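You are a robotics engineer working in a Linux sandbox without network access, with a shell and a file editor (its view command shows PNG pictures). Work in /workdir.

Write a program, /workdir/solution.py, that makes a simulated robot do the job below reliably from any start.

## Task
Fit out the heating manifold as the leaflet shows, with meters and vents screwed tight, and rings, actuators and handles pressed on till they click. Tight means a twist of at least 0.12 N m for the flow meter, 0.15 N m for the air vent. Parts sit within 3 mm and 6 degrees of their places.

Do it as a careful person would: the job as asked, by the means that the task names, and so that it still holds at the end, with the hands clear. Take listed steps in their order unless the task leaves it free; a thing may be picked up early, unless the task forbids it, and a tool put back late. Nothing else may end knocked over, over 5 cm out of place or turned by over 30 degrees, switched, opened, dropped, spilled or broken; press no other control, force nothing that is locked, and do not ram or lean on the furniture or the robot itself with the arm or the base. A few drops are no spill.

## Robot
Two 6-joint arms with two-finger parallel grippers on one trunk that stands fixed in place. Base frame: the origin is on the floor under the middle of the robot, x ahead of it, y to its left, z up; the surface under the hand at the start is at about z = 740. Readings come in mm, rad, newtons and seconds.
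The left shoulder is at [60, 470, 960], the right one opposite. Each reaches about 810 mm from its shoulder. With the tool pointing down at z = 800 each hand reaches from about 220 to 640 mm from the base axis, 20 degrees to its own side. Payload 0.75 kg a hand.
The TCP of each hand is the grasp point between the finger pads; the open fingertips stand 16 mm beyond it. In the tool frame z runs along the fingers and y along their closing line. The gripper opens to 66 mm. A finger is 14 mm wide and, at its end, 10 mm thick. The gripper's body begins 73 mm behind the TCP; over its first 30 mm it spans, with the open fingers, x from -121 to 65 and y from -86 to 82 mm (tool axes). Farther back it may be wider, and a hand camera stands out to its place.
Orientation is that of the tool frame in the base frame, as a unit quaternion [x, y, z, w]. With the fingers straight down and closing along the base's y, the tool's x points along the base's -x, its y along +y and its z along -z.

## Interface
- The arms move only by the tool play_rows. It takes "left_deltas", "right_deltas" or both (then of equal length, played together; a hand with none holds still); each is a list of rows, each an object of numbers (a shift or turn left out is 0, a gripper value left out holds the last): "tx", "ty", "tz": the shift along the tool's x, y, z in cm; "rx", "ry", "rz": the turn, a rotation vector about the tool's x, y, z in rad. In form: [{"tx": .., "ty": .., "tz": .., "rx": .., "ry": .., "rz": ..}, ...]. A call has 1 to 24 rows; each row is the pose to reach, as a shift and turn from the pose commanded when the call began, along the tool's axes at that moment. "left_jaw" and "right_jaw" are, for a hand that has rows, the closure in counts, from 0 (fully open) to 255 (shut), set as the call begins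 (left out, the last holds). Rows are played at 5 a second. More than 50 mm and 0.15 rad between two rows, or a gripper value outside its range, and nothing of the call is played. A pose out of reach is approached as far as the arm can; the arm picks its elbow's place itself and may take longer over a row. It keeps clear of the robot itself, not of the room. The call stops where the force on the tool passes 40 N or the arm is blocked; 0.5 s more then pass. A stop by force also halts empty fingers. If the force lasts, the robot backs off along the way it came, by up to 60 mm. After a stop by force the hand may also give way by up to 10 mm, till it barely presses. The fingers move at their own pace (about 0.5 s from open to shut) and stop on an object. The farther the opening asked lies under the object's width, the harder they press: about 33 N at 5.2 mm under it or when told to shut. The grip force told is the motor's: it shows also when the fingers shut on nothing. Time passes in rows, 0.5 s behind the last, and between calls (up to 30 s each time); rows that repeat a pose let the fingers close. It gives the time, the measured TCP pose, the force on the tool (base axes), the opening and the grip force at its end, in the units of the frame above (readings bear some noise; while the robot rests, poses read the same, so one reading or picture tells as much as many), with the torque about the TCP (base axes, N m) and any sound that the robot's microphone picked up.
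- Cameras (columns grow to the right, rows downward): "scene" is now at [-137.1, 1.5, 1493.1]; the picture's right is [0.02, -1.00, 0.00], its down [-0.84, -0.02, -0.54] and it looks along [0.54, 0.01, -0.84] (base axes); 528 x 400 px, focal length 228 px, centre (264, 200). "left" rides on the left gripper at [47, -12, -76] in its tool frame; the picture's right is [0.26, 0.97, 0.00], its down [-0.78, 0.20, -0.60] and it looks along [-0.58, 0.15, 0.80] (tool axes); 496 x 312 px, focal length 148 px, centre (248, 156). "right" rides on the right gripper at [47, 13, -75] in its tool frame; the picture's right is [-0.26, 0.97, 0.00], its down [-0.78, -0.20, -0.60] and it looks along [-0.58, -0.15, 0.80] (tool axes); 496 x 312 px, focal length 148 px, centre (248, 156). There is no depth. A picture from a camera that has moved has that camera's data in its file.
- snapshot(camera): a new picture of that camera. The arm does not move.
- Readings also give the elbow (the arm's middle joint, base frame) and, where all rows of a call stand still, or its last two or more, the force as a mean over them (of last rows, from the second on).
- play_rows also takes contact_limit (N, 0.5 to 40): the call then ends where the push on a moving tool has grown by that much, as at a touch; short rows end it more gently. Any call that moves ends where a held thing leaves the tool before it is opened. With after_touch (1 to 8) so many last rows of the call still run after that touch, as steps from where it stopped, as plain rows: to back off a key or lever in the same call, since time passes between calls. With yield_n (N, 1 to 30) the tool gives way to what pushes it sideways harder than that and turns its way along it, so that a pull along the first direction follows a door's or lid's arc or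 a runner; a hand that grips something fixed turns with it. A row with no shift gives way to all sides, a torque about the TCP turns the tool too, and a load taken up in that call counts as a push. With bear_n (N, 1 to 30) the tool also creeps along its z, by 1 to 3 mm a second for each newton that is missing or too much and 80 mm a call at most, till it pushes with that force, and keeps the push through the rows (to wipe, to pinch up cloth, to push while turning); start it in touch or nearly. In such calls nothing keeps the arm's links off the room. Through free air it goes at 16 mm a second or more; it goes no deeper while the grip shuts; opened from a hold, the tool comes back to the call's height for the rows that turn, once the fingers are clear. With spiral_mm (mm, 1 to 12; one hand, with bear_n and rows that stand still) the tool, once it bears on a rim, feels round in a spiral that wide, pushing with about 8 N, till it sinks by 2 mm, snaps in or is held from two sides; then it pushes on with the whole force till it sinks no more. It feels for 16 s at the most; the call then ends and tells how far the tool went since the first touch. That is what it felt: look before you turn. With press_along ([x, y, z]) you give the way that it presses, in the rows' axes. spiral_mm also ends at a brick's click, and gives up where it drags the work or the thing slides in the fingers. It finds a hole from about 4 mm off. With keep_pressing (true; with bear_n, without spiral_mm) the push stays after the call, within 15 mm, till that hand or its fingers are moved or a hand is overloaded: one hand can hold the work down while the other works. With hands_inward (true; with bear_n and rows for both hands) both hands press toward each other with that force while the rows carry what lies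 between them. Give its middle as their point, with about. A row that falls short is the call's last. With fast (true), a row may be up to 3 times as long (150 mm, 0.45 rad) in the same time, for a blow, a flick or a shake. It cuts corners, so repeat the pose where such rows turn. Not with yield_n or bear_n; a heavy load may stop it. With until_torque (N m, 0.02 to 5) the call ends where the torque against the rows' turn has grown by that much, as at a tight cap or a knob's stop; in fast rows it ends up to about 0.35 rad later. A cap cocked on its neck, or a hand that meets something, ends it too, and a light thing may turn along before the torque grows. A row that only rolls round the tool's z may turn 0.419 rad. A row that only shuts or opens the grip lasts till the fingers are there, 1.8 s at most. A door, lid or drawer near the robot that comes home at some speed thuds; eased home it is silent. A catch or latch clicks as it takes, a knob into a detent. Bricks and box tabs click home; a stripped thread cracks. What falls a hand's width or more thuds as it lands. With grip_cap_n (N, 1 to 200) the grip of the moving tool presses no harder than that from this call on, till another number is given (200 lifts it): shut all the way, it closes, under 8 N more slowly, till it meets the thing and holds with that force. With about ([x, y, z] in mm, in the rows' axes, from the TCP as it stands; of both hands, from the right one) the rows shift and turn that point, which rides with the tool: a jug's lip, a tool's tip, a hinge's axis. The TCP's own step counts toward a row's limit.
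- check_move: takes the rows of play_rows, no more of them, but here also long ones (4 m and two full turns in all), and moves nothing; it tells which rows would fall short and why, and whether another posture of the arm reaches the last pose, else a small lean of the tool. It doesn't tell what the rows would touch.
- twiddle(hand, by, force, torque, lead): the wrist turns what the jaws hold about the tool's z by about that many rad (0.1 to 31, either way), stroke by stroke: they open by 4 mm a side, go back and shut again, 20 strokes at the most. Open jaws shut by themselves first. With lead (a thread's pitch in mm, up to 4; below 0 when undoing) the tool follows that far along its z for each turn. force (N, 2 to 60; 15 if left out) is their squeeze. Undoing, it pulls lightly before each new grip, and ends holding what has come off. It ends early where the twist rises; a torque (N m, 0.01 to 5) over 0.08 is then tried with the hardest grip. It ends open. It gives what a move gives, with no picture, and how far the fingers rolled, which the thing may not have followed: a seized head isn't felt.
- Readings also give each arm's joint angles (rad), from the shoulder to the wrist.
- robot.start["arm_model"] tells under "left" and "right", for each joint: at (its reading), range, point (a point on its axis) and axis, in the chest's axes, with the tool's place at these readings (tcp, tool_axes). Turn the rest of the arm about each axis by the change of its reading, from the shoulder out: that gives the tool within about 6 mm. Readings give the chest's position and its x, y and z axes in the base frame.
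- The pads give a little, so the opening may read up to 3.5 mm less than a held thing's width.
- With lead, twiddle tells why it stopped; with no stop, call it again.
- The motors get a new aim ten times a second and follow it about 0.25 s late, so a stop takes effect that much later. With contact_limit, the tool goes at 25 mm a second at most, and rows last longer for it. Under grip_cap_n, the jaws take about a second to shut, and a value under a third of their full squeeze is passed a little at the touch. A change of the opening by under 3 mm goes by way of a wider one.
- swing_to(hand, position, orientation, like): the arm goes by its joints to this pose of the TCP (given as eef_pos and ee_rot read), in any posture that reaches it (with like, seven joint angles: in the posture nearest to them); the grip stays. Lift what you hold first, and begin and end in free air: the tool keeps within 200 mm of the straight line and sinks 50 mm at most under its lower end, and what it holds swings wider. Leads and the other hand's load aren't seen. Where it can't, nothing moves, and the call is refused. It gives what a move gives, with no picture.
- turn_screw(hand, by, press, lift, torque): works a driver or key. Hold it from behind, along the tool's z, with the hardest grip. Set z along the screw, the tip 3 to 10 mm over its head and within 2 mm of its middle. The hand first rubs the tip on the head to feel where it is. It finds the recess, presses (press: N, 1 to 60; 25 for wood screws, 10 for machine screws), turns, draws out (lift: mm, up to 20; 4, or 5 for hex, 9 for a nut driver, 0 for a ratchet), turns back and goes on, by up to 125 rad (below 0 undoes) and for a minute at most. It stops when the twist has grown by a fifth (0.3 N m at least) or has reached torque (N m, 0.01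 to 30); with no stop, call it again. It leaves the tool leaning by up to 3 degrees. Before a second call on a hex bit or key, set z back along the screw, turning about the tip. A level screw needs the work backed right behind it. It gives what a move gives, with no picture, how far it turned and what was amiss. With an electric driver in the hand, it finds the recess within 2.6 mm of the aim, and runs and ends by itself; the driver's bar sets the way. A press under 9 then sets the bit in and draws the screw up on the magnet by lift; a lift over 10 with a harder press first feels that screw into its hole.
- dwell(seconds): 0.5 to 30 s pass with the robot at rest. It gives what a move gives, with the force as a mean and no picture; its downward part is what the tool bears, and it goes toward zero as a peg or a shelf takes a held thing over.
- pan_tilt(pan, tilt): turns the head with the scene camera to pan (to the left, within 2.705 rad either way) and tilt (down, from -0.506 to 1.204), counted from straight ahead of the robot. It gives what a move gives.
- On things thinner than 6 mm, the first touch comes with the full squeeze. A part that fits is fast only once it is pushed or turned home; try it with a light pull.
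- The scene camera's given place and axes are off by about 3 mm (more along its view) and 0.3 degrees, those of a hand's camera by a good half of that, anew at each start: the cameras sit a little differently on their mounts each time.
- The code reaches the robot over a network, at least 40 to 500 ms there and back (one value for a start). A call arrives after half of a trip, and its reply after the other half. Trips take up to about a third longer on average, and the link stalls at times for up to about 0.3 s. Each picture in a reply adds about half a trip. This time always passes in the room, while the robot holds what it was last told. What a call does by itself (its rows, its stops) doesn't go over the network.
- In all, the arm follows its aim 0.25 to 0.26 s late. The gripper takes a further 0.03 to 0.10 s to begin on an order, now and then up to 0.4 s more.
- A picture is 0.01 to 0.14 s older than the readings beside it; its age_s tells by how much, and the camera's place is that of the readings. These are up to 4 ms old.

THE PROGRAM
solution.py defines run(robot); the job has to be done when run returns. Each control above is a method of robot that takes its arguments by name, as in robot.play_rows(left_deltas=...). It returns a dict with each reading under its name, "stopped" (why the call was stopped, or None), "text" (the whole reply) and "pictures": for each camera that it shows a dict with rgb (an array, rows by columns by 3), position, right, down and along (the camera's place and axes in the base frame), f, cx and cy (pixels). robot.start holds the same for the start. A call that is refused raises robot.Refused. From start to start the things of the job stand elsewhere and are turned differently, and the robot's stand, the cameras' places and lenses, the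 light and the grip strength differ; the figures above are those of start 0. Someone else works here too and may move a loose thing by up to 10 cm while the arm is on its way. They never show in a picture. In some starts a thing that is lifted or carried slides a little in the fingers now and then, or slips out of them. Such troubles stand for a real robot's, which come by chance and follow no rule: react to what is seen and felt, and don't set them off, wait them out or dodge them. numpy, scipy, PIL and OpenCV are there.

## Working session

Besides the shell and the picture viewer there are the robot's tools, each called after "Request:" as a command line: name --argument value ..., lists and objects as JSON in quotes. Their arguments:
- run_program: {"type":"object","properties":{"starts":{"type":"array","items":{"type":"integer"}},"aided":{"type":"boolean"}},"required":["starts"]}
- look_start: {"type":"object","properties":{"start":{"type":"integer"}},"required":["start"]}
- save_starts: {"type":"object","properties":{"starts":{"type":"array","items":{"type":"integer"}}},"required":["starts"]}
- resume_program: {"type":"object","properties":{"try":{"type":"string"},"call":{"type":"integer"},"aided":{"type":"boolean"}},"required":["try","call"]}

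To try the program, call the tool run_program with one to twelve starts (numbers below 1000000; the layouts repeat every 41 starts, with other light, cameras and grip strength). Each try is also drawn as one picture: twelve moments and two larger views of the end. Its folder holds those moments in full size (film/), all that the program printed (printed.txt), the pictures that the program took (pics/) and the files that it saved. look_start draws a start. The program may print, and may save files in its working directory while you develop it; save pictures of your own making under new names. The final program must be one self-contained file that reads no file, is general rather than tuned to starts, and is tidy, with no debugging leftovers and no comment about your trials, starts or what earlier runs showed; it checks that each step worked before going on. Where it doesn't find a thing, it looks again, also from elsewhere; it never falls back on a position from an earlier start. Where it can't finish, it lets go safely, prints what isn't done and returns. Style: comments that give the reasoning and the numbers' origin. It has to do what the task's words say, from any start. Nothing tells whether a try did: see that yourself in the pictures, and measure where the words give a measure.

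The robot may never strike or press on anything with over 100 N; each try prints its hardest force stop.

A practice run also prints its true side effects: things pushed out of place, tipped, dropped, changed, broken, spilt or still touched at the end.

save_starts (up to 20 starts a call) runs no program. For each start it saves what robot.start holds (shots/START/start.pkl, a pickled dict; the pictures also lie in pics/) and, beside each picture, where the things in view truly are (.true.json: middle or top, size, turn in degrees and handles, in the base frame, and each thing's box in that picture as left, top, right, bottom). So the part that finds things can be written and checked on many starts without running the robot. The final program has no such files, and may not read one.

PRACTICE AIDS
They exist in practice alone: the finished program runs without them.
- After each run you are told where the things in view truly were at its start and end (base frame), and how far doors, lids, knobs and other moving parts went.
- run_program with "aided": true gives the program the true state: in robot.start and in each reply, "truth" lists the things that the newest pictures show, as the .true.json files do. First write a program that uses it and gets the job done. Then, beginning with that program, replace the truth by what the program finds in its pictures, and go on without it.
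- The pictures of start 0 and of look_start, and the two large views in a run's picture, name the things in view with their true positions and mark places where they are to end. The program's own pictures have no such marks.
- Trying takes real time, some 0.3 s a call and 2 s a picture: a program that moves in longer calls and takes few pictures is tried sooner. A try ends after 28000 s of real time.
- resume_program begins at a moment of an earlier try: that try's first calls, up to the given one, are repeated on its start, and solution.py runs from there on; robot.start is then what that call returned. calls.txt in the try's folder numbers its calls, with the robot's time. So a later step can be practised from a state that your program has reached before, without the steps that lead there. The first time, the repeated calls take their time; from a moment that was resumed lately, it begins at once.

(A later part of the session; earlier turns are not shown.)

```bash
cd /workdir; cat src/f_scene.py src/d_kit.py
```

```text
from e_net import *  # DEV

# ---------------------------------------------------------------- what is where

def misfit(difference, weight):
    """Squared length of a difference, in spreads."""
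    return difference @ weight @ difference


def loosened(weight, spread):
    return np.linalg.inv(np.linalg.inv(weight) + spread ** 2 * np.eye(3))


def robust_mean(values, weights, start):
    """The weighted mean of vectors near start, and its weight; those some spreads off count little."""
    mean = start
    for _ in range(4):
        shares = [weight / (1 + misfit(value - mean, weight) / 8) for value, weight in zip(values, weights)]
        mean = np.linalg.solve(sum(shares), sum(share @ value for share, value in zip(shares, values)))
    return mean, sum(shares)


class Thing(Sighting):
    """Something that has been sighted, with its pose from all its sightings."""

    def __init__(self, sighting, scene):
        super().__init__(sighting.mark, sighting.middle, sighting.axis, sighting.wing)
        self.kind = KINDS[self.mark] if self.mark < PORT else None
        self.scene, self.sightings, self.belief = scene, [], 0.0
        self.add(sighting)

    def add(self, sighting):
        self.sightings = sorted(self.sightings, key=lambda s: -np.trace(s.weight))[:11] + [sighting]
        # True things mostly get log odds over 3 from the finder, look-alikes under 1.
        self.belief = min(self.belief + np.clip(sighting.evidence / 3, 0, 1), 4.0)
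        self.middle, self.weight = robust_mean([s.middle for s in self.sightings], [s.weight for s in self.sightings], self.middle)
        self.fuse_axes()
        if self.kind:
            self.rest()
        elif self.mark == CORNER:
            covariance = np.linalg.inv(self.weight)
            self.middle = self.middle + covariance[2] * (TABLE_Z - self.middle[2]) / covariance[2, 2]

    def fuse_axes(self):
        """One picture may show a part end for end, so this starts from the axis that most agree with."""
        def agreeing(axis, other):
            return -axis if self.kind is RING and axis @ other < 0 else axis

        def support(candidate):
            return sum(np.trace(s.axis_weight) ** 0.5 * np.exp(-(angle(agreeing(s.axis, candidate.axis), candidate.axis) / 0.35) ** 2)
                       for s in self.sightings)

        best = max(self.sightings, key=support)
        axis, self.axis_weight = robust_mean([agreeing(s.axis, best.axis) for s in self.sightings],
                                             [s.axis_weight for s in self.sightings], best.axis)
        self.axis = agreeing(unit(axis), EZ)
        if is_winged(self.mark):
            self.wing = np.linalg.eigh(sum(np.trace(s.weight) * np.outer(s.wing, s.wing) for s in self.sightings))[1][:, 2]

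    def rest(self):
        """Sharpens the pose by what holds the part up: a picture tells height less well than the flat table does."""
        tilt = angle(self.axis, EZ) / DEG
        floors, level = self.scene.floors_at(self.middle, self.kind.radius + 2)
        # Only these tilts are stable on level ground; in a sleeve or at an edge others are, too.
        nearest = min([0, 180] + list(self.kind.rests), key=lambda rest: abs(rest - tilt))
        if abs(nearest - tilt) < (12 if level else 4):
            self.axis = unit(self.axis * [1, 1, 0] + 1e-9 * EX) * np.sin(nearest * DEG) + EZ * np.cos(nearest * DEG)
        if is_winged(self.mark) and abs(self.wing[2]) < 0.12:
            self.wing = unit(self.wing * [1, 1, 0])
        covariance = np.linalg.inv(self.weight)
        gap = min((floor + self.kind.lowest(self.pose[:3, :3]) - self.middle[2] for floor in floors), key=abs)
        variance = covariance[2, 2] + (0.5 if level else 1.0) ** 2
        if abs(gap) < 1.5 + 2.5 * variance ** 0.5:
            self.middle = self.middle + covariance[2] * gap / variance
            self.weight = self.weight + np.outer(EZ, EZ) / (variance - covariance[2, 2])

    @property
    def pose(self):
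        """A round part's y is taken level, as fingers can best close on it that way."""
        return tool_pose(self.middle, self.axis, self.wing if is_winged(self.mark) else np.cross(EZ, self.axis) + 1e-6 * EY)

    def doubt(self, spread=2.0, axis_spread=0.1):
        """Boils the sightings down to one loose one, so that the next pictures decide."""
        self.sightings = [Sighting(self.mark, self.middle, self.axis, self.wing, spread, axis_spread)]
        self.weight = self.sightings[0].weight


class Fixture:
    """The manifold or the board: a known pattern of marks, standing on the table at some x, y and yaw."""

    def __init__(self):
        self.state, self.weight = None, None
        self.agreeing = 0      # marks that the last picture showed in their places
        self.missed = 0        # marks looked for in vain since it was last seen well

    @property
    def pose(self):
        return pose([*self.state[:2], TABLE_Z], turn(self.state[2] * EZ))

    def find(self, things, marks, least):
        """Tries every yaw with every thing as every mark of its class; keeps the pose that explains the most."""
        pairs = [(thing, local[:3, 3]) for thing in things for mark, local in marks
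                 if thing.mark == mark and abs(thing.middle[2] - TABLE_Z - local[2, 3]) < 10]
        if len(pairs) < least:
            return False
        seen, local = np.array([t.middle[:2] for t, _ in pairs]), np.array([local for _, local in pairs])
        worth = np.array([min(thing.belief, 3) for thing, _ in pairs])
        best = (0,)
        for yaw in np.arange(0, 360, 1.5) * DEG:
            origins = seen - (local @ turn(yaw * EZ).T)[:, :2]
            distances = norm(origins[:, None] - origins)
            scores = np.exp(-(distances / 5) ** 2) @ worth
            if scores.max() > best[0]:
                best = scores.max(), [*origins[scores.argmax()], yaw], distances[scores.argmax()] < 7
        if np.sum(best[2]) < least:
            return False
        self.state, self.weight, self.missed = np.array(best[1]), np.diag([0.01, 0.01, 100.0]), 0
        self.update([pair for pair, agrees in zip(pairs, best[2]) if agrees])
        return True

    def update(self, pairs):
        """Takes in (sighting, where that lies in the fixture's frame) pairs; returns how many agree."""
        before, weight, agreeing = self.state, self.weight, 0
        for _ in range(5):
            weight, pull, agreeing = self.weight.copy(), self.weight @ (before - self.state), 0
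            for sighting, local in pairs:
                lever = self.pose[:3, :3] @ local
                miss = sighting.middle - self.pose[:3, 3] - lever
                slope = np.column_stack([EX, EY, np.cross(EZ, lever)])
                off = misfit(miss, sighting.weight)
                share = slope.T @ sighting.weight / (1 + off / 6)
                weight, pull, agreeing = weight + share @ slope, pull + share @ miss, agreeing + (off < 20)
            self.state = self.state + np.linalg.solve(weight, pull)
        self.weight = weight
        return agreeing

    def doubt(self, spread):
        """It may have shifted by this much, and turned by as much at 150 mm from its middle."""
        self.weight = np.linalg.inv(np.linalg.inv(self.weight) + np.diag([spread, spread, spread / 150]) ** 2)


class Scene:
    """Keeps track of the manifold, the board, the loose parts and whatever else is in the way."""

    def __init__(self):
        self.eyes, self.seats = Eyes(), leaflet_steps()
        self.manifold, self.board = Fixture(), Fixture()
        self.things = []
        self.table_edge = 0.0      # x of the table's near edge
        self.located = False       # whether the manifold and the board have been found

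    @property
    def lost(self):
        """Whether a few pictures in a row have failed to show the manifold or the board where it was."""
        return max(self.manifold.missed, self.board.missed) > 24

    def parts(self, kind=None):
        """The loose parts, the surest first."""
        return sorted((t for t in self.things if t.kind and kind in (None, t.kind)), key=lambda t: -t.belief)

    def forget(self, thing):
        self.things = [t for t in self.things if t is not thing]

    def expect(self, kind, placed):
        """Notes a part that has just been set down."""
        self.things.append(Thing(Sighting(kind.index, placed[:3, 3], placed[:3, 2], placed[:3, 1], 2.0, 0.1), self))
        self.things[-1].belief = 2.5

    def seat_pose(self, seat):
        return self.manifold.pose @ seat.local

    def seat_around(self, thing):
        """The open seat that a loose part has got into or onto, if any."""
        for seat in self.seats:
            x, y, out = apply(inverse(self.seat_pose(seat)), [thing.middle])[0]
            if seat.kind is thing.kind and not seat.filled and np.hypot(x, y) < 12 and -6 < out < seat.entry + seat.guide + 3:
                return seat
        return None

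    def floors_at(self, point, radius):
        """The heights on which a part at this point may rest, and whether the ground there is level and bare."""
        if not self.located:
            return (TABLE_Z, TABLE_Z + BOARD_HEIGHT), False
        local = apply(inverse(self.board.pose), [point])[0]
        outside = np.max(np.abs(local[:2]) - BOARD_HALF)
        floors = [TABLE_Z] * int(outside > -radius) + [TABLE_Z + BOARD_HEIGHT] * int(outside < 4)
        by_sleeve = any(np.hypot(local[0] - x, local[1] - y) < r + radius for x, y, r, _ in SLEEVES)
        return floors, len(floors) == 1 and not by_sleeve

    def in_work_area(self, points):
        """The kit's own stretch of the table: from 75 mm past the manifold to 230 mm past the board."""
        return ((apply(inverse(self.manifold.pose), points)[..., 0] < 205)
                & np.all(apply(inverse(self.board.pose), points)[..., :2] < [330, 400], -1))

    def plausible(self, sighting):
        """Whether a sighting can be what it is taken for, rather than a print on the leaflet or a fitted part."""
        height = sighting.middle[2] - TABLE_Z
        if not -25 < height < (35 if sighting.mark == CORNER else 215):
            return False
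        if not self.located:
            return True
        local = apply(inverse(self.manifold.pose), [sighting.middle])[0]
        if sighting.mark >= PORT:
            return sighting.mark != CORNER or (-760 < local[0] < 160 and local[1] > 90)
        on_manifold = abs(local[0] + 40) < 185 and abs(local[1]) < 80
        if any(seat.filled and norm(local - seat.middle) < (22 if seat.kind.index == sighting.mark else 12) for seat in self.seats):
            return False
        return self.in_work_area([sighting.middle])[0] and (height < 75 or on_manifold)

    def manifold_marks(self):
        """The marks that are not covered, and the fitted parts that show well, as (class, pose in the manifold's frame)."""
        filled = [seat for seat in self.seats if seat.filled]
        marks = [(mark, pose(local, swing(EZ, EX) if mark in (INLET, PLUG) else np.eye(3))) for mark, local in MANIFOLD_MARKS
                 if all(norm((local - seat.middle)[:2]) > 10 for seat in filled)]
        return marks + [(seat.kind.index, seat.local) for seat in filled if seat.done and seat.kind not in (RING, INSERT)]

    def observe(self, view, search=True):
        """Takes in a picture. Without search, only the manifold is looked at."""
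        if self.located:
            self.follow(view, self.manifold, self.manifold_marks())
            if search:
                self.follow(view, self.board, BOARD_MARKS)
        if not search:
            return
        expected = [t for t in self.things if view.shows(t.middle, 420) and (t.kind or t.mark >= PACK or not self.located)]
        proposed = [p for p in self.eyes.propose(view) if not PORT <= p.mark <= SLEEVE or not self.located]
        for guess in proposed:
            if PORT <= guess.mark <= PACK:
                guess.axis = -EY if guess.mark in (INLET, PLUG) else EZ
        guesses = [s for s in self.eyes.refine(view, proposed + expected, 1) if s.seen > 0.1]
        sightings = []
        for s in sorted(self.eyes.refine(view, guesses, 2), key=lambda s: s.blur):
            ray = unit(s.middle - view.eye)
            held = view.load and norm(s.middle - (view.tool @ view.load.pose)[:3, 3]) < 35
            if s.seen > 0.5 and self.plausible(s) and not held:
                twin = next((o for o in sightings if o.mark == s.mark and norm(np.cross(o.middle - s.middle, ray)) < 9), s)
                twin.evidence = max(twin.evidence, s.evidence)
                sightings += [s] * (twin is s)
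        unseen = list(expected)
        for s in sightings:
            offs = [misfit(s.middle - t.middle, np.linalg.inv(np.linalg.inv(s.weight) + np.linalg.inv(t.weight) + 2 * np.eye(3)))
                    if t.mark == s.mark else np.inf for t in self.things]
            if offs and min(offs) < 20:
                thing = self.things[np.argmin(offs)]
                thing.add(s)
                # The refiner alone takes too much for what it is told to expect, so the finder has to agree where it looks.
                if s.evidence > -1.5 or angle(thing.middle - view.eye, -EZ) > Eyes.CONE - 4 * DEG:
                    unseen = [t for t in unseen if t is not thing]
            elif s.evidence > 0.7:
                self.things.append(Thing(s, self))
        for thing in unseen:
            if not view.hides(thing.middle):
                # A close look from above counts most; from afar, other parts may be in the way.
                thing.belief -= np.interp(norm((thing.middle - view.eye) * [1.6, 1.6, 1]), [220, 480], [1.6, 0.25])
        self.tidy()

    def follow(self, view, fixture, marks):
        """Corrects a fixture's pose by those of its marks that the picture shows."""
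        marks = [(mark, local, fixture.pose @ local) for mark, local in marks]
        marks = [m for m in marks if view.shows(m[2][:3, 3], 330) and not view.hides(m[2][:3, 3])]
        sightings = self.eyes.refine(view, [Sighting(mark, t[:3, 3], t[:3, 2], t[:3, 1]) for mark, _, t in marks])
        fixture.doubt(0.3)
        fixture.agreeing = fixture.update([(s, m[1][:3, 3]) for s, m in zip(sightings, marks) if s.seen > 0.6])
        fixture.missed = 0 if fixture.agreeing >= max(2, 0.4 * len(marks)) else fixture.missed + len(marks)

    def tidy(self):
        """Drops what is no longer believed in, and the less certain of two parts in one place."""
        def clash(thing, surer):
            if thing.kind and surer.kind:
                return surer.kind.contains(apply(inverse(surer.pose), [thing.middle]), 3)[0]
            return thing.mark == surer.mark and norm(thing.middle - surer.middle) < (10 if thing.mark < PACK else 30)

        kept = []
        for thing in sorted(self.things, key=lambda t: -t.belief):
            if thing.belief > 0.2 and not any(norm(thing.middle - t.middle) < 45 and clash(thing, t) for t in kept):
                kept.append(thing)
        self.things = kept

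    def locate(self):
        """Finds the manifold and the board among the marks sighted so far."""
        self.located = self.manifold.find(self.things, self.manifold_marks(), 6) and self.board.find(self.things, BOARD_MARKS, 4)
        if self.located:
            self.things = [t for t in self.things if not PORT <= t.mark <= SLEEVE and self.plausible(t)]
            for thing in self.parts():
                thing.rest()
        return self.located

    def leaflets(self):
        """The poses of the standing leaflets, each at a foot corner."""
        corners = [t for t in self.things if t.mark == CORNER and t.belief > 1.5 and abs(t.axis[1]) > 0.8]
        poses = []
        for corner in corners:
            # A corner tells the foot's direction to some degrees only; the other corner, 420 mm on, tells it well.
            feet = [t.middle - corner.middle for t in corners]
            foot = next((foot for foot in feet if abs(norm(foot) - 420) < 25 and foot @ corner.axis > 370),
                        corner.axis + np.sign(corner.axis[1]) * EY)
            along = unit(foot * [1, 1, 0])
            back = np.cross(EZ, along) * np.sign(np.cross(EZ, along)[0])
            poses.append(pose([*corner.middle[:2], TABLE_Z], np.column_stack([along, back, EZ])))
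        if not any(self.in_work_area([corner.middle])[0] for corner in corners):
            # The kit's own was not made out: take it to stand right behind the manifold and the board.
            poses += [self.manifold.pose @ pose([x, 150, 0]) for x in (-470, -180)]
        return poses

    def solids(self, without=(), bare=None):
        """Everything that the hands must keep clear of, less some things and what the part on the seat bare will cover."""
        stand = [block((0, 195), (-900, 900), (0, 840)), block((0, 130), (-250, 250), (0, 1600))]
        if not self.located:
            # Nothing is known: anything may stand as high as the manifold, bare or fitted, and a leaflet behind it.
            return np.concatenate([stand, [block((0, 900), (-900, 900), (0, TABLE_Z + 135 + 40 * self.seats[0].filled))],
                                   apply(pose([540, 900, TABLE_Z], turn(-np.pi / 2 * EZ)), LEAFLET_SOLIDS * [4.3, 1, 1])])
        manifold, board = self.manifold.pose, self.board.pose
        groups = [stand, apply(manifold, MANIFOLD_SOLIDS), apply(board, BOARD_SOLIDS),
                  # The neighbouring jobs on both sides.
                  apply(manifold, [block((205, 900), (-300, 500), (0, 130))]),
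                  apply(board, [block((-300, 500), (400, 900), (0, 30)), block((225, 500), (400, 900), (0, 280))])]
        groups += [apply(self.seat_pose(seat), seat.kind.solids) for seat in self.seats if seat.filled]
        groups += [apply(leaflet, LEAFLET_SOLIDS) for leaflet in self.leaflets()]
        for thing in self.things:
            if thing.kind and thing not in without:
                groups.append(apply(thing.pose, thing.kind.solids))
            elif thing.mark == PACK and thing.belief > 1.5:
                groups.append([post(43, 0, TABLE_Z + 20, thing.middle[:2])])
        solids = np.concatenate(groups)
        if bare is None:
            return solids
        cover = np.abs(apply(bare.local, bare.kind.points) - bare.middle).max(0)[:2] + 1
        return solids[np.any(np.abs(apply(inverse(manifold), solids) - bare.middle)[..., :2] > cover, (1, 2))]
from c_calib import *  # DEV

# ---------------------------------------------------------------- the kit's shapes
#
# All sizes were measured in the hand cameras' pictures. A solid is the 32 corners of a prism.

def post(radius, low, high, at=(0.0, 0.0)):
    """An upright cylinder."""
    rim = radius * heading(np.arange(16) * np.pi / 8) + [*at, 0]
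    return np.vstack([rim + low * EZ, rim + high * EZ])


def block(xs, ys, zs):
    """A box between two x, two y and two z."""
    return np.tile([[x, y, z] for x in xs for y in ys for z in zs], (4, 1)).astype(float)


class Kind:
    """A kind of loose part. Its frame sits at its middle, z from foot to top, y along a handle's wings.

    stack: its sections as (radius, from, to), measured from the foot; for a handle, half its
    thickness and half its span take the radius' place.
    holds: heights above the foot at which the fingers may take it, the best first.
    rests: tilts (degrees) at which it stays on a table, each with how little use that is for fitting it.
    """

    def __init__(self, index, name, stack, holds, rests):
        self.index, self.name, self.holds, self.rests = index, name, holds, rests
        self.winged = len(stack[0]) == 4
        self.length = max(section[-1] for section in stack)
        self.stack = np.array(stack, float)
        self.stack[:, -2:] -= self.length / 2
        self.solids = np.array([block((-s[0], s[0]), (-s[1], s[1]), s[2:]) if self.winged else post(*s)
                                for s in self.stack])
        self.points = np.unique(self.solids.reshape(-1, 3), axis=0)
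        self.radius = norm(self.points[:, :2]).max()
        steps = 2 if self.winged else 36
        self.symmetries = pose(np.zeros(3), turn(np.arange(steps)[:, None] * 2 * np.pi / steps * EZ))

    def lowest(self, rotation):
        """How far its lowest point lies under its middle."""
        return -(rotation[..., 2, :] @ self.points.T).min(-1)

    def contains(self, points, margin):
        """Which points, given in its frame, lie in it or within a margin of it."""
        x, y, z = np.asarray(points).T
        return np.any([(np.maximum(abs(x) - s[0], abs(y) - s[1]) if self.winged else np.hypot(x, y) - s[0]) < margin
                       for s in self.stack] & (z > self.stack[:, -2:-1] - margin) & (z < self.stack[:, -1:] + margin), 0)


HANDLE_STACK = [(6.5, 7.5, 0, 17), (4, 26, 7, 21)]
METER = Kind(0, "flow meter", [(9.5, 0, 13.5), (13, 13.5, 21), (9.75, 21, 36), (7, 36, 72)], (48, 56, 66, 30, 17, 3), {0: 0, 95: 2})
RING = Kind(1, "lock ring", [(14.5, 0, 13)], (6.5, 9), {0: 0})
INSERT = Kind(2, "valve insert", [(9.3, 0, 13.5), (11.4, 13.5, 23), (5, 23, 31)], (17, 20), {0: 0, 81: 2})
ACTUATOR = Kind(3, "actuator", [(19.5, 0, 52.5)], (36, 24), {0: 0, 90: 2, 180: 4})
VENT = Kind(4, "air vent", [(7.75, 0, 12.5), (11, 12.5, 21), (15.2, 21, 59), (4.25, 59, 67)], (40, 52, 27), {0: 0.3, 87: 2})
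THERMOMETER = Kind(5, "thermometer", [(4.25, 0, 21.5), (19, 21.5, 34)], (27, 30, 9), {0: 0.8, 56: 0.8, 90: 2, 180: 4})
BLUE_HANDLE = Kind(6, "blue handle", HANDLE_STACK, (12, 8, 16), {0: 0, 90: 2, 180: 4})
RED_HANDLE = Kind(7, "red handle", HANDLE_STACK, (12, 8, 16), {0: 0, 90: 2, 180: 4})
CAP = Kind(8, "inlet cap", [(19, 0, 20)], (10, 13), {0: 0, 90: 0.5, 180: 4})
KINDS = [METER, RING, INSERT, ACTUATOR, VENT, THERMOMETER, BLUE_HANDLE, RED_HANDLE, CAP]

# What else the nets know, numbered on from the kinds: the tops of the manifold's ports, wells and
# stems, its two ends, the board's sleeves, small packs, and a foot corner of a standing leaflet.
PORT, WELL, STEM, INLET, PLUG, SLEEVE, PACK, CORNER = range(9, 17)
CLASSES = 17

# The manifold's frame lies on the table under the middle ports. x runs along the bars, away from
# the inlets; the blue bar lies at y = -48 and z = 60, the red one at y = 48 and z = 80.
BLUE_BAR, RED_BAR = BARS = np.array([[0, -48.0, 60], [0, 48.0, 80]])
LOOPS = (50, 0, -50)

# Each bar's features as (class, place along the bar, top above its axis, radius).
BAR_FEATURES = ([(PORT, x, 34, 14.5) for x in LOOPS] + [(PORT, 100, 34, 12), (WELL, -100, 42, 9),
                (STEM, -153, 41, 4), (INLET, -194, 0, 0), (PLUG, 127, 0, 0)])
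MANIFOLD_MARKS = [(mark, bar + [x, 0, top]) for bar in BARS for mark, x, top, _ in BAR_FEATURES]
MANIFOLD_SOLIDS = np.array(
    [post(radius, 0, bar[2] + top, (x, bar[1])) for bar in BARS for _, x, top, radius in BAR_FEATURES if radius]
    + [post(9, 0, bar[2] + 32, (-153, bar[1])) for bar in BARS]
    + [block(xs, bar[1] + np.array([-r, r]), (0, bar[2] + r)) for bar in BARS
       for xs, r in (((-194, -177), 16.5), ((-177, 130), 21))]
    + [block((x - 14, x + 14), (-96, 96), (0, 7)) for x in (-85, 85)])

# The kit's board has its frame on the table under its middle. Sleeves as (x, y, radius, top).
BOARD_HALF = np.array([132.5, 170.0])
BOARD_HEIGHT = 14.0
SLEEVES = ([(x, y, 13.5, 30) for x in (36, -32) for y in (134, 76.5, 19)]
           + [(104, y, 12, 30) for y in (-76, -139.5)] + [(36, y, 8.5, 37) for y in (-55, -129)])
BOARD_MARKS = [(SLEEVE, pose([x, y, top])) for x, y, _, top in SLEEVES]
BOARD_SOLIDS = np.array([block(*np.outer(BOARD_HALF, [-1, 1]), (0, BOARD_HEIGHT))]
                        + [post(radius, 0, top, (x, y)) for x, y, radius, top in SLEEVES])

# A leaflet is a tent card, 420 wide, 193 deep and 265 high: here a stair that encloses it, with x
# along its foot from a corner and y toward its back.
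LEAFLET_SOLIDS = np.array([block((-5, 425), (96.5 * z / 265 - 14, 200), (0, z + 8)) for z in np.linspace(20, 265, 13)])


class Seat:
    """A part's place on the manifold.

    middle: where the part's middle ends up. entry: the length over which it slides in a close fit.
    guide: the length before that over which it passes loosely over something.
    thread: the last part of the entry, which is covered by screwing. torque: what counts as tight.
    """

    def __init__(self, kind, bar, along, height, entry, guide=0.0, clicks=False, thread=0.0, torque=0.0):
        self.kind, self.entry, self.guide = kind, entry, guide
        self.clicks, self.thread, self.torque = clicks, thread, torque
        self.name = "%s on the %s bar at %d" % (kind.name, "red" if bar[1] > 0 else "blue", along)
        self.middle = bar + [along, 0, height]
        # Caps point out of the inlets; the others stand upright, handles in line with their bar.
        self.local = pose(self.middle, turn(-np.pi / 2 * EY if kind is CAP else np.pi / 2 * EZ))
        self.filled = False      # a part sits here
        self.done = False        # ... and is known to be home, clicked in or screwed tight
        self.turned = 0.0        # how far it has been screwed in


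def leaflet_steps():
    """The seats in the leaflet's order."""
    return ([Seat(METER, RED_BAR, x, 56, 14, thread=5, torque=0.12) for x in LOOPS]
            + [Seat(RING, RED_BAR, x, 48, 14.5, guide=36, clicks=True) for x in LOOPS]
            + [Seat(INSERT, BLUE_BAR, x, 36, 13.5) for x in LOOPS]
            + [Seat(ACTUATOR, BLUE_BAR, x, 52, 9, guide=17, clicks=True) for x in LOOPS]
            + [Seat(VENT, bar, 100, 54, 13.5, thread=4, torque=0.15) for bar in BARS[::-1]]
            + [Seat(THERMOMETER, bar, -100, 38, 21) for bar in BARS[::-1]]
            + [Seat(kind, bar, -153, 41, 10.5, clicks=True) for kind, bar in zip((BLUE_HANDLE, RED_HANDLE), BARS)]
            + [Seat(CAP, bar, -187.5, 0, 16.5) for bar in BARS[::-1]])
```

```bash
cd /workdir; cat src/g_plan.py
```

```text
from f_scene import *  # DEV

# ---------------------------------------------------------------- room for the hand

def box_points(low, high, step):
    """Points on the faces of a box."""
    axes = [np.linspace(a, b, int(np.ceil((b - a) / step)) + 1) for a, b in zip(low, high)]
    grid = np.stack(np.meshgrid(*axes), -1).reshape(-1, 3)
    return grid[((grid == low) | (grid == high)).any(1)]


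# The gripper in the tool frame. Fingers: shut, but thickened by the least play of 3.5 mm a side.
# Body: the rail, the hand's camera, the housing on the other side, and the wrist.
FINGERS = np.array([[x, side * y, z] for z in (16, 11, 5, -2, -10, -19, -29, -40, -51, -62, -73) for side in (-1, 1)
                    for x in finger_half_width(z) * np.linspace(-1, 1, 3 if z > -5 else 5)
                    for y in (0.01, 3.5 + finger_thickness(z))], np.float32)
BODY = np.vstack([box_points(np.array(low), np.array(high), 24) for low, high in (
    ((-20, -84, -80), (20, 84, PALM)), ((35, -22, -73), (58, 22, -72)), ((64, -22, -90), (65, 22, -83)),
    ((-121, -24, -97), (-38, 24, -96)), ((-121, -24, -135), (-120, 24, -116)),
    ((-38, -35, -225), (32, 35, -90)))]).astype(np.float32)
BODY = BODY[np.unique(np.round(BODY / 12), axis=0, return_index=True)[1]]


def finger_points(tools, widths):
    """The fingers at these poses, set for parts of these widths."""
    tools = tools.astype(np.float32)
    spread = (np.asarray(widths)[..., None] / 2 * tools[..., :3, 1]).astype(np.float32)
    return apply(tools, FINGERS) + np.sign(FINGERS[:, 1:2]) * spread[..., None, :]


class Heights:
    """A plan of how high things stand, 1 mm a cell, widened by several margins."""

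    CORNER, SHAPE = np.array([100, -850]), (780, 1600)
    MARGINS = (1.5, 3.5, 5.5, 8.5, 16.5)
    PLAY = (3.5, 4.5, 5.5, 7.0)      # how far beside a part each finger opens, for each of the first four
    TRAVEL_FLOOR = TABLE_Z + 98      # over a flow meter on the board, in case one has been moved

    def __init__(self, solids):
        plan = np.full(self.SHAPE, 10 * TABLE_Z, np.uint16)      # in tenths of a millimetre
        for solid in sorted(solids, key=lambda s: s[:, 2].max()):
            outline = cv2.convexHull(np.round(16 * (solid[:, :2] - self.CORNER)[:, ::-1]).astype(np.int32))
            cv2.fillConvexPoly(plan, outline, round(10 * solid[:, 2].max()), shift=4)
        self.plans = [cv2.dilate(plan, np.ones((3, 3)))]
        for step in np.diff(self.MARGINS).astype(int):
            disc = norm(pixel_grid((-step, -step), (2 * step + 1,) * 2)) < step + 0.4
            self.plans.append(cv2.dilate(self.plans[-1], disc.astype(np.uint8)))

    def cells(self, points):
        rows, columns = (np.clip(points[..., k] + np.float32(0.5 - self.CORNER[k]), 0, self.SHAPE[k] - 1).astype(np.int32) for k in (0, 1))
        return rows * self.SHAPE[1] + columns

    def gap(self, points, level):
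        """How far a set of points (last but one axis) stays above everything."""
        return (points[..., 2] - np.float32(0.1) * self.plans[level].take(self.cells(points))).min(-1)

    def room(self, tools, widths, eased=0):
        """For each pose the number of margins (0 to 4) by which the fingers pass; 0 if the body doesn't.

        The more the limits are eased (0 to 2), the closer the hand may come to things.
        """
        room = np.zeros(len(tools), int)
        left = np.flatnonzero(self.gap(apply(tools.astype(np.float32), BODY), 3 - eased) > 6 - 2.7 * eased)
        fingers = finger_points(tools[left], np.broadcast_to(widths, len(tools))[left])
        for level in range(4):
            free = self.gap(fingers, level) > (1.2, -1.5, -2.5)[eased]
            left, fingers = left[free], fingers[free]
            room[left] += 1
        return room

    def free_to_travel(self, tools, arm):
        """Whether the hand and its load keep well clear of everything at these poses."""
        points = [finger_points(tools, arm.opening), apply(tools, BODY)]
        if arm.load:
            points.append(apply(tools @ arm.load.pose, arm.load.kind.points))
        points = np.concatenate(points, -2)
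        return (self.gap(points, 4) > 14) & (points[..., 2].min(-1) > self.TRAVEL_FLOOR)

    def spots(self, radius, table_edge):
        """Places on the table or the board with level ground within a radius, and how far that reaches."""
        plan = self.plans[0][::4, ::4]
        level = (cv2.morphologyEx(plan, cv2.MORPH_GRADIENT, np.ones((2, 2))) == 0) & (plan < 10 * (TABLE_Z + BOARD_HEIGHT + 1))
        level[:max(0, int(table_edge + 10 - self.CORNER[0]) // 4)] = False
        reach = 4 * cv2.distanceTransform(level.astype(np.uint8), cv2.DIST_L2, 5)
        cells = np.argwhere(reach > radius)
        return np.column_stack([4 * cells + self.CORNER, plan[tuple(cells.T)] / 10]), reach[tuple(cells.T)]


# ---------------------------------------------------------------- grasps and plans
#
# Plans are compared by a cost in which 1 is about as bad as leaning the hand by 45 degrees.

# tool: the tool's pose in the part's frame as the fingers come; held: the same once they have shut.
# width: what they shut to; span: what they have to clear when open.
GRASP = np.dtype([("tool", float, (4, 4)), ("held", float, (4, 4)), ("width", float), ("span", float), ("cost", float)])


def square_grasps(kind):
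    """The grasps that close squarely across a part's axis; the fingers may come at any angle to it.

    Held at 45 degrees, a lying part is brought upright by leaning the hand over from one side to the other.
    """
    found = []
    x, z = np.meshgrid(np.arange(-27, 27.1), np.arange(0.25, kind.length, 0.5) - kind.length / 2)
    # A handle may be held across its thickness, at the hub or on a wing, or by the wings' ends.
    for across, aside in ((0, 0), (0, -21), (0, 21), (1, 0)) if kind.winged else ((1, 0),):
        # How far the part stands out toward a finger, over the plane in which the finger lies.
        relief = np.zeros_like(x)
        for s in kind.stack:
            half = s[across] * (np.abs(x) < s[1 - across]) if kind.winged else np.sqrt(np.maximum(s[0] ** 2 - x ** 2, 0))
            relief = np.maximum(relief, half * (z > s[-2]) * (z < s[-1]))
        points, relief = np.column_stack([x[relief > 0], 0 * x[relief > 0], z[relief > 0]]), relief[relief > 0]
        side = pose(np.zeros(3), turn((1 - across) * np.pi / 2 * EZ))
        for slant, hold, depth in itertools.product(range(-144, 145, 8), kind.holds, (0, 4, 8, 11, 14.5)):
            along = turn(slant * DEG * EY) @ -EZ
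            tool = tool_pose(aside * EX + (hold - kind.length / 2) * EZ - depth * along, along, EY)
            u, _, w = apply(inverse(tool), points).T
            inside = np.minimum(FINGER_TIP - w, finger_half_width(w) - np.abs(u))
            half = relief[inside > -1.5].max()
            touched = (inside > 0.5) & (w > -10) & (relief > half - 0.15)
            if not touched.any() or w.min() < PALM + 14:
                continue
            # A short line of contact lets the part swivel, and one near the pad's rim may be missed.
            line, margin = np.ptp(points[touched, 2]), inside[touched].max()
            if line >= 5 and margin >= 2.4:
                # Thin stems and wings, a handle's span and a hexagon's corners are poor holds.
                poor = half > 25 or half < 5 or (kind is METER and half > 12)
                found.append((side @ tool, side @ tool, 2 * half, 2 * half,
                              0.25 * max(0, 6 - margin) + 0.15 * max(0, 9 - line)
                              + 0.01 * abs(hold - kind.holds[0]) + 0.8 * poor + 0.05 * abs(aside)))
    return np.array(found, GRASP)


def awkward_grasps(kind, square):
    """Grasps that only serve to get a hemmed-in part into the open."""
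    # With half the usual play, or askew, so that closing swings a slim part into line; a light
    # handle gives way the most.
    found = [(tool, held, width, span - 3.5, cost + 1.5) for tool, held, width, span, cost in square]
    slim = square[square["width"] < 24]
    for tip, swivel in itertools.product((0, -17, 17, -28, 28), (0, -17, 17)) if kind.winged else ((-17, 0), (17, 0)):
        askew = np.hypot(tip, swivel) * DEG
        twist = pose(8 * EZ) @ pose(np.zeros(3), turn([tip * DEG, 0, swivel * DEG])) @ pose(-8 * EZ)
        # The pads meet the part over some 16 mm, which takes that much more opening.
        found += [(tool @ twist, held, width, (span + 16 * np.sin(askew)) / np.cos(askew), cost + 1.5 + 2 * askew)
                  for tool, held, width, span, cost in slim if askew]
    # End to end along the part's axis; a handle by the height of one wing.
    ends = [([0, y, 3.5], 14) for y in (-17, 17)] if kind.winged else [([0, 0, 0], kind.length)] * (kind.length < 55)
    for (middle, width), azimuth, depth in itertools.product(ends, range(0, 360, 15) if kind.winged else [0], (6, 10, 13.5)):
        along = heading(azimuth * DEG)
        tool = tool_pose(middle - depth * along, along, EZ)
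        found.append((tool, tool, width, width, 1.5 + 0.05 * depth))
    return np.array(found, GRASP)


def frames_of(kind, placed):
    """All the poses in which a part would look as it does at this one."""
    frames = placed @ kind.symmetries
    return np.concatenate([frames, frames @ pose(np.zeros(3), turn(np.pi * EY))]) if kind is RING else frames


class Plan:
    """To take a thing, seen as lying in a frame, with an arm by a grasp; cost counts all that follows, too."""

    def __init__(self, cost, thing, arm, grasp, frame):
        self.cost, self.thing, self.arm, self.grasp, self.frame = cost, thing, arm, grasp, frame
        self.seat = None      # where to fit it, or else ...
        self.rest = None      # ... the pose at which to set it down, or else ...
        self.avoid = None     # ... it goes anywhere in the open, maybe away from this point


class Drag:
    """To press on a thing with shut fingers, from a tool pose, and slide it along the ground by a shift."""

    def __init__(self, cost, thing, arm, start, shift):
        self.cost, self.thing, self.arm, self.start, self.shift = cost, thing, arm, start, shift


class Planner:
    DETOUR = 2.5         # setting a part down and taking it up again
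    EASY = 3.2           # up to this, a part is taken as it lies

    def __init__(self, scene, arms):
        self.scene, self.arms = scene, arms
        self.square = {kind: square_grasps(kind) for kind in KINDS}
        self.any_grasp = {kind: np.concatenate([square, awkward_grasps(kind, square)]) for kind, square in self.square.items()}
        self.setbacks = []      # tool poses at which something went wrong

    def rate(self, arms, heights, tools, spans, rise=60 * EZ, eased=0):
        """Each arm's cost of working at these tool poses; inf where the hand can't, or can't leave by the shift rise.

        Plans are made with stricter limits than they are carried out with (eased), as no grip comes out quite as planned.
        """
        costs = np.full((len(arms), len(tools)), np.inf)
        lean, skew = np.arccos(np.clip(-tools[:, 2, 2], -1, 1)), np.abs(tools[:, 2, 1])
        left = np.flatnonzero((lean < (58 + 5 * eased) * DEG) & (skew < 0.7 + 0.05 * eased))
        for arm, row in zip(arms, costs):
            q = np.stack([arm.joints(tools[left]), arm.joints(shifted(tools[left], rise))])
            # Leave the joints some room for corrections, more so where the elbow or the wrist is nearly straight.
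            slack = np.minimum(q - JOINT_LOW, JOINT_HIGH - q).min((0, 2))
            straight = np.minimum(q[..., 2] - 0.42, q[..., 4] - 0.32).min(0)
            strain = np.maximum(0, 1 - straight / 0.42) + 0.15 * np.abs(q[0, :, 3]) + 0.04 * np.abs(q[0, :, 5])
            row[left] = np.where((slack > 0.06 - 0.028 * eased) & (straight > -0.04 * eased), strain, np.inf)
        left = np.flatnonzero(np.isfinite(costs).any(0))
        room = heights.room(tools[left], np.broadcast_to(spans, len(tools))[left], eased)
        costs[:, left] += np.array([np.inf, 2.5, 1.0, 0.3, 0.0])[room] + (lean[left] / (45 * DEG)) ** 2 + 1.5 * skew[left]
        for setback in self.setbacks:
            distance, rotation = apart(tools[left], setback)
            costs[:, left] += 1.2 * np.exp(-(distance / 20) ** 2 - (rotation / 0.6) ** 2)
        return costs

    def options(self, heights, kind, placed, grasps, rise=60 * EZ, eased=0):
        """For each arm and grasp, the least cost of holding a part at this pose, and the frame that gives it."""
        frames = frames_of(kind, placed)
        table = np.stack([self.rate(self.arms, heights, (batch[:, None] @ grasps["tool"]).reshape(-1, 4, 4),
                                    np.tile(grasps["span"], len(batch)), rise, eased).reshape(len(self.arms), len(batch), -1)
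                          for batch in np.split(frames, max(1, len(frames) // 12))], 1).reshape(len(self.arms), len(frames), -1)
        return table.min(1), frames[table.argmin(1)]

    def takings(self, thing, grasps, gone=(), eased=0):
        """The options for taking a thing up, if some other things were gone."""
        seat = self.scene.seat_around(thing)
        return self.options(Heights(self.scene.solids([thing, *gone], seat)), thing.kind, thing.pose, grasps,
                            self.rise_from(seat) if seat else 60 * EZ, eased)

    def rise_from(self, seat):
        """From where a part comes to its seat: along its axis, and from above."""
        return self.scene.seat_pose(seat)[:3, 2] * (seat.entry + seat.guide + 15) + 25 * EZ

    def resting_places(self, heights, kind, tilts, arm=None, avoid=None):
        """(cost, pose) for setting a part down, maybe by a given arm: where both get at it, and where either does with ease."""
        places = []
        for tilt in tilts:
            upright = tilt in (0, 180)
            spots, reach = heights.spots(12 + (kind.radius if upright else norm(kind.points).max()), self.scene.table_edge)
            # Near the table's edge a part might roll off, and near the manifold it would be in the way.
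            costs = np.maximum(60 - reach, 0) / 40 + np.maximum(self.scene.table_edge + 90 - spots[:, 0], 0) / 50
            costs[~self.scene.in_work_area(spots) | (apply(inverse(self.scene.manifold.pose), spots)[:, 0] > -235)] = np.inf
            if arm:
                costs += np.maximum(norm(spots[:, :2] - arm.shoulder[:2]) - 560, 0) / 3
            if avoid is not None:
                costs += np.maximum(230 - norm(spots[:, :2] - avoid[:2]), 0) / 15
            # An upright hand works best from 330 to 530 mm from its shoulder.
            stretch = [(np.maximum(np.abs(norm(spots[:, :2] - a.shoulder[:2]) - 430) - 100, 0) / 90) ** 2 for a in self.arms]
            for strain in [sum(stretch)] * (6 if upright else 2) + stretch * (2 if upright else 1):
                if not np.isfinite(costs).any():
                    break
                best = np.argmin(costs + strain)
                for azimuth in np.arange(0, 180 if upright else 360, 30) if kind.winged or not upright else (0,):
                    rotation = turn(azimuth * DEG * EZ) @ turn(tilt * DEG * EY)
                    places.append((costs[best] + kind.rests[tilt], pose(spots[best] + kind.lowest(rotation) * EZ, rotation)))
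                costs[norm(spots - spots[best]) < 35] = np.inf
        return places

    def fitting(self, thing, seat):
        """The first step of the best way to get a thing onto a seat, or None."""
        kind, grasps = thing.kind, self.square[thing.kind]
        taking, frames = self.takings(thing, grasps)
        if np.isinf(taking).all():
            return None
        heights, holding = Heights(self.scene.solids([thing])), grasps["cost"]
        fitting = holding + self.options(Heights(self.scene.solids([thing], seat)), kind, self.scene.seat_pose(seat),
                                         grasps, self.rise_from(seat))[0]
        total, rests = taking + fitting, np.full(taking.shape, None)
        places, tables = [], []
        # Resting places are dear to rate, so each batch is only tried if the plan is still poor.
        for batch, good in (([0], self.DETOUR), ([tilt for tilt in kind.rests if tilt], 2 * self.DETOUR + 2)):
            if total.min() < fitting.min() + good + 0.5:
                break
            more = self.resting_places(heights, kind, batch)
            places, tables = places + more, tables + [self.options(heights, kind, rest, grasps)[0] for _, rest in more]
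            if not places:
                continue
            onward, table = fitting, np.array(tables)
            for _ in range(3):      # the cost from having it in hand, with up to three more stops
                from_place = (table + onward).min((1, 2)) + [cost for cost, _ in places] + self.DETOUR
                by_place = table + holding + from_place[:, None, None]
                onward = np.minimum(fitting, by_place.min(0))
            better = taking + by_place.min(0) < total
            total, rests = np.where(better, taking + by_place.min(0), total), np.where(better, by_place.argmin(0), rests)
        best = np.unravel_index(total.argmin(), total.shape)
        if np.isinf(total[best]):
            return None
        plan = Plan(total[best], thing, self.arms[best[0]], grasps[best[1]], frames[best])
        plan.seat, plan.rest = (seat, None) if rests[best] is None else (None, places[rests[best]][1])
        return plan

    def moving(self, thing, avoid=None, eased=0):
        """The best way to take a thing by any grasp at all and put it in the open, or None."""
        grasps = self.any_grasp[thing.kind]
        costs, frames = self.takings(thing, grasps, eased=eased)
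        costs = costs + grasps["cost"]
        best = np.unravel_index(costs.argmin(), costs.shape)
        if np.isinf(costs[best]):
            return None
        plan = Plan(costs[best], thing, self.arms[best[0]], grasps[best[1]], frames[best])
        plan.avoid = avoid
        return plan

    def clearing(self, thing, grasps):
        """A plan that moves another part out of the way to a thing, if that makes taking it much easier."""
        def ease(gone):
            return (self.takings(thing, grasps, gone)[0] + grasps["cost"]).min()

        # A leaning hand reaches over parts up to 230 mm away.
        gone = sorted((t for t in self.scene.parts() if t is not thing and norm(t.middle - thing.middle) < 230),
                      key=lambda t: -norm(t.middle - thing.middle))
        now, freed = ease([]), ease(gone)
        if now < self.EASY or not freed + 1.5 < now:
            return None
        for other in list(gone):
            if ease([t for t in gone if t is not other]) <= min(max(freed + 0.7, self.EASY), now - 1.5):
                gone.remove(other)
        return min(filter(None, (self.moving(other, thing.middle) for other in gone)), key=lambda plan: plan.cost, default=None)

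    def dragging(self, thing):
        """The best way to slide a thing that is out of any good grasp's reach to a better place, or None."""
        kind, grasps, shut = thing.kind, self.square[thing.kind], -7      # shut fingers need no play
        heights, points = Heights(self.scene.solids([thing])), apply(thing.pose, np.vstack([kind.points, kind.points / 2]))

        def rate(tools):
            """The fingertips may sink by 4 mm under the thing's top."""
            return np.minimum(*(self.rate(self.arms, heights, shifted(tools, -4 * EZ), shut, eased=e) + 1.5 * e for e in (1, 2)))

        # The fingertips' lowest corner is set on the thing's top; the nearer to its middle, the less it tips.
        tools = np.array([pointing_down(0 * EZ, yaw * DEG, lean * DEG * heading(azimuth * DEG)) for yaw in range(0, 360, 10)
                          for lean in range(0, 57, 7) for azimuth in range(0, 360, 12 if lean else 360)])
        corners = finger_points(tools, shut)
        lowness = np.exp(corners[..., 2:].min(1, keepdims=True) - corners[..., 2:])
        tools = shifted(tools, -(lowness * corners).sum(1) / lowness.sum(1))
        top = points[points[:, 2] > points[:, 2].max() - 1]
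        asides = np.unique(np.round(np.multiply.outer([0, 0.3, 0.5, 0.7], top[::len(top) // 6 + 1] - top.mean(0)).reshape(-1, 3) / 5), axis=0) * 5
        starts = np.concatenate([shifted(tools, top.mean(0) + aside) for aside in asides])
        tipping = np.repeat(0.01 * norm(asides) ** 2, len(tools))
        best = np.argsort(np.concatenate([rate(batch).min(0) for batch in np.split(starts, len(asides))]) + tipping)[:300]
        starts, tipping, drags = starts[best], tipping[best], []
        for way in heading(np.arange(0, 360, 20) * DEG):
            costs = rate(starts)
            for length in range(15, 121, 15):
                # Under the load the sticking joints fall some 10 mm short.
                end, shift = shifted(thing.pose, length * way), (length + 10) * way
                costs = np.maximum(costs, rate(shifted(starts, shift)))
                if heights.gap(points + length * way, 0) < -3 or end[0, 3] < self.scene.table_edge + 50 or np.isinf(costs).all():
                    break
                ease = min((self.options(heights, kind, end, grasps)[0] + grasps["cost"]).min(), 12)
                k, i = np.unravel_index((costs + tipping).argmin(), costs.shape)
                nearer = norm(thing.middle - self.arms[k].shoulder) - norm(end[:3, 3] - self.arms[k].shoulder)
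                if ease < 12 or nearer > 0:
                    drags.append(Drag(3 + (costs[k, i] + tipping[i] + ease) / 2 - nearer / 100, thing, self.arms[k], starts[i], shift))
        return min(drags, key=lambda drag: drag.cost, default=None)

    def next_step(self, seat):
        """What to do next for a seat, or None."""
        things = self.scene.parts(seat.kind)
        plans = [self.fitting(thing, seat) for thing in things]
        # Something seen only once may be a mistake.
        plan = min(filter(None, plans), key=lambda plan: plan.cost + 2 * max(0, 2 - plan.thing.belief), default=None)
        if plan:
            return self.clearing(plan.thing, self.square[seat.kind]) or plan
        for thing in things:
            plan = self.clearing(thing, self.square[seat.kind]) or self.moving(thing)
            if not plan or plan.cost > 4.5:
                plan = min(filter(None, (plan, self.dragging(thing))), key=lambda plan: plan.cost, default=None)
            plan = plan or self.clearing(thing, self.any_grasp[seat.kind]) or self.moving(thing, eased=1)
            if plan:
                return plan
        return None
```

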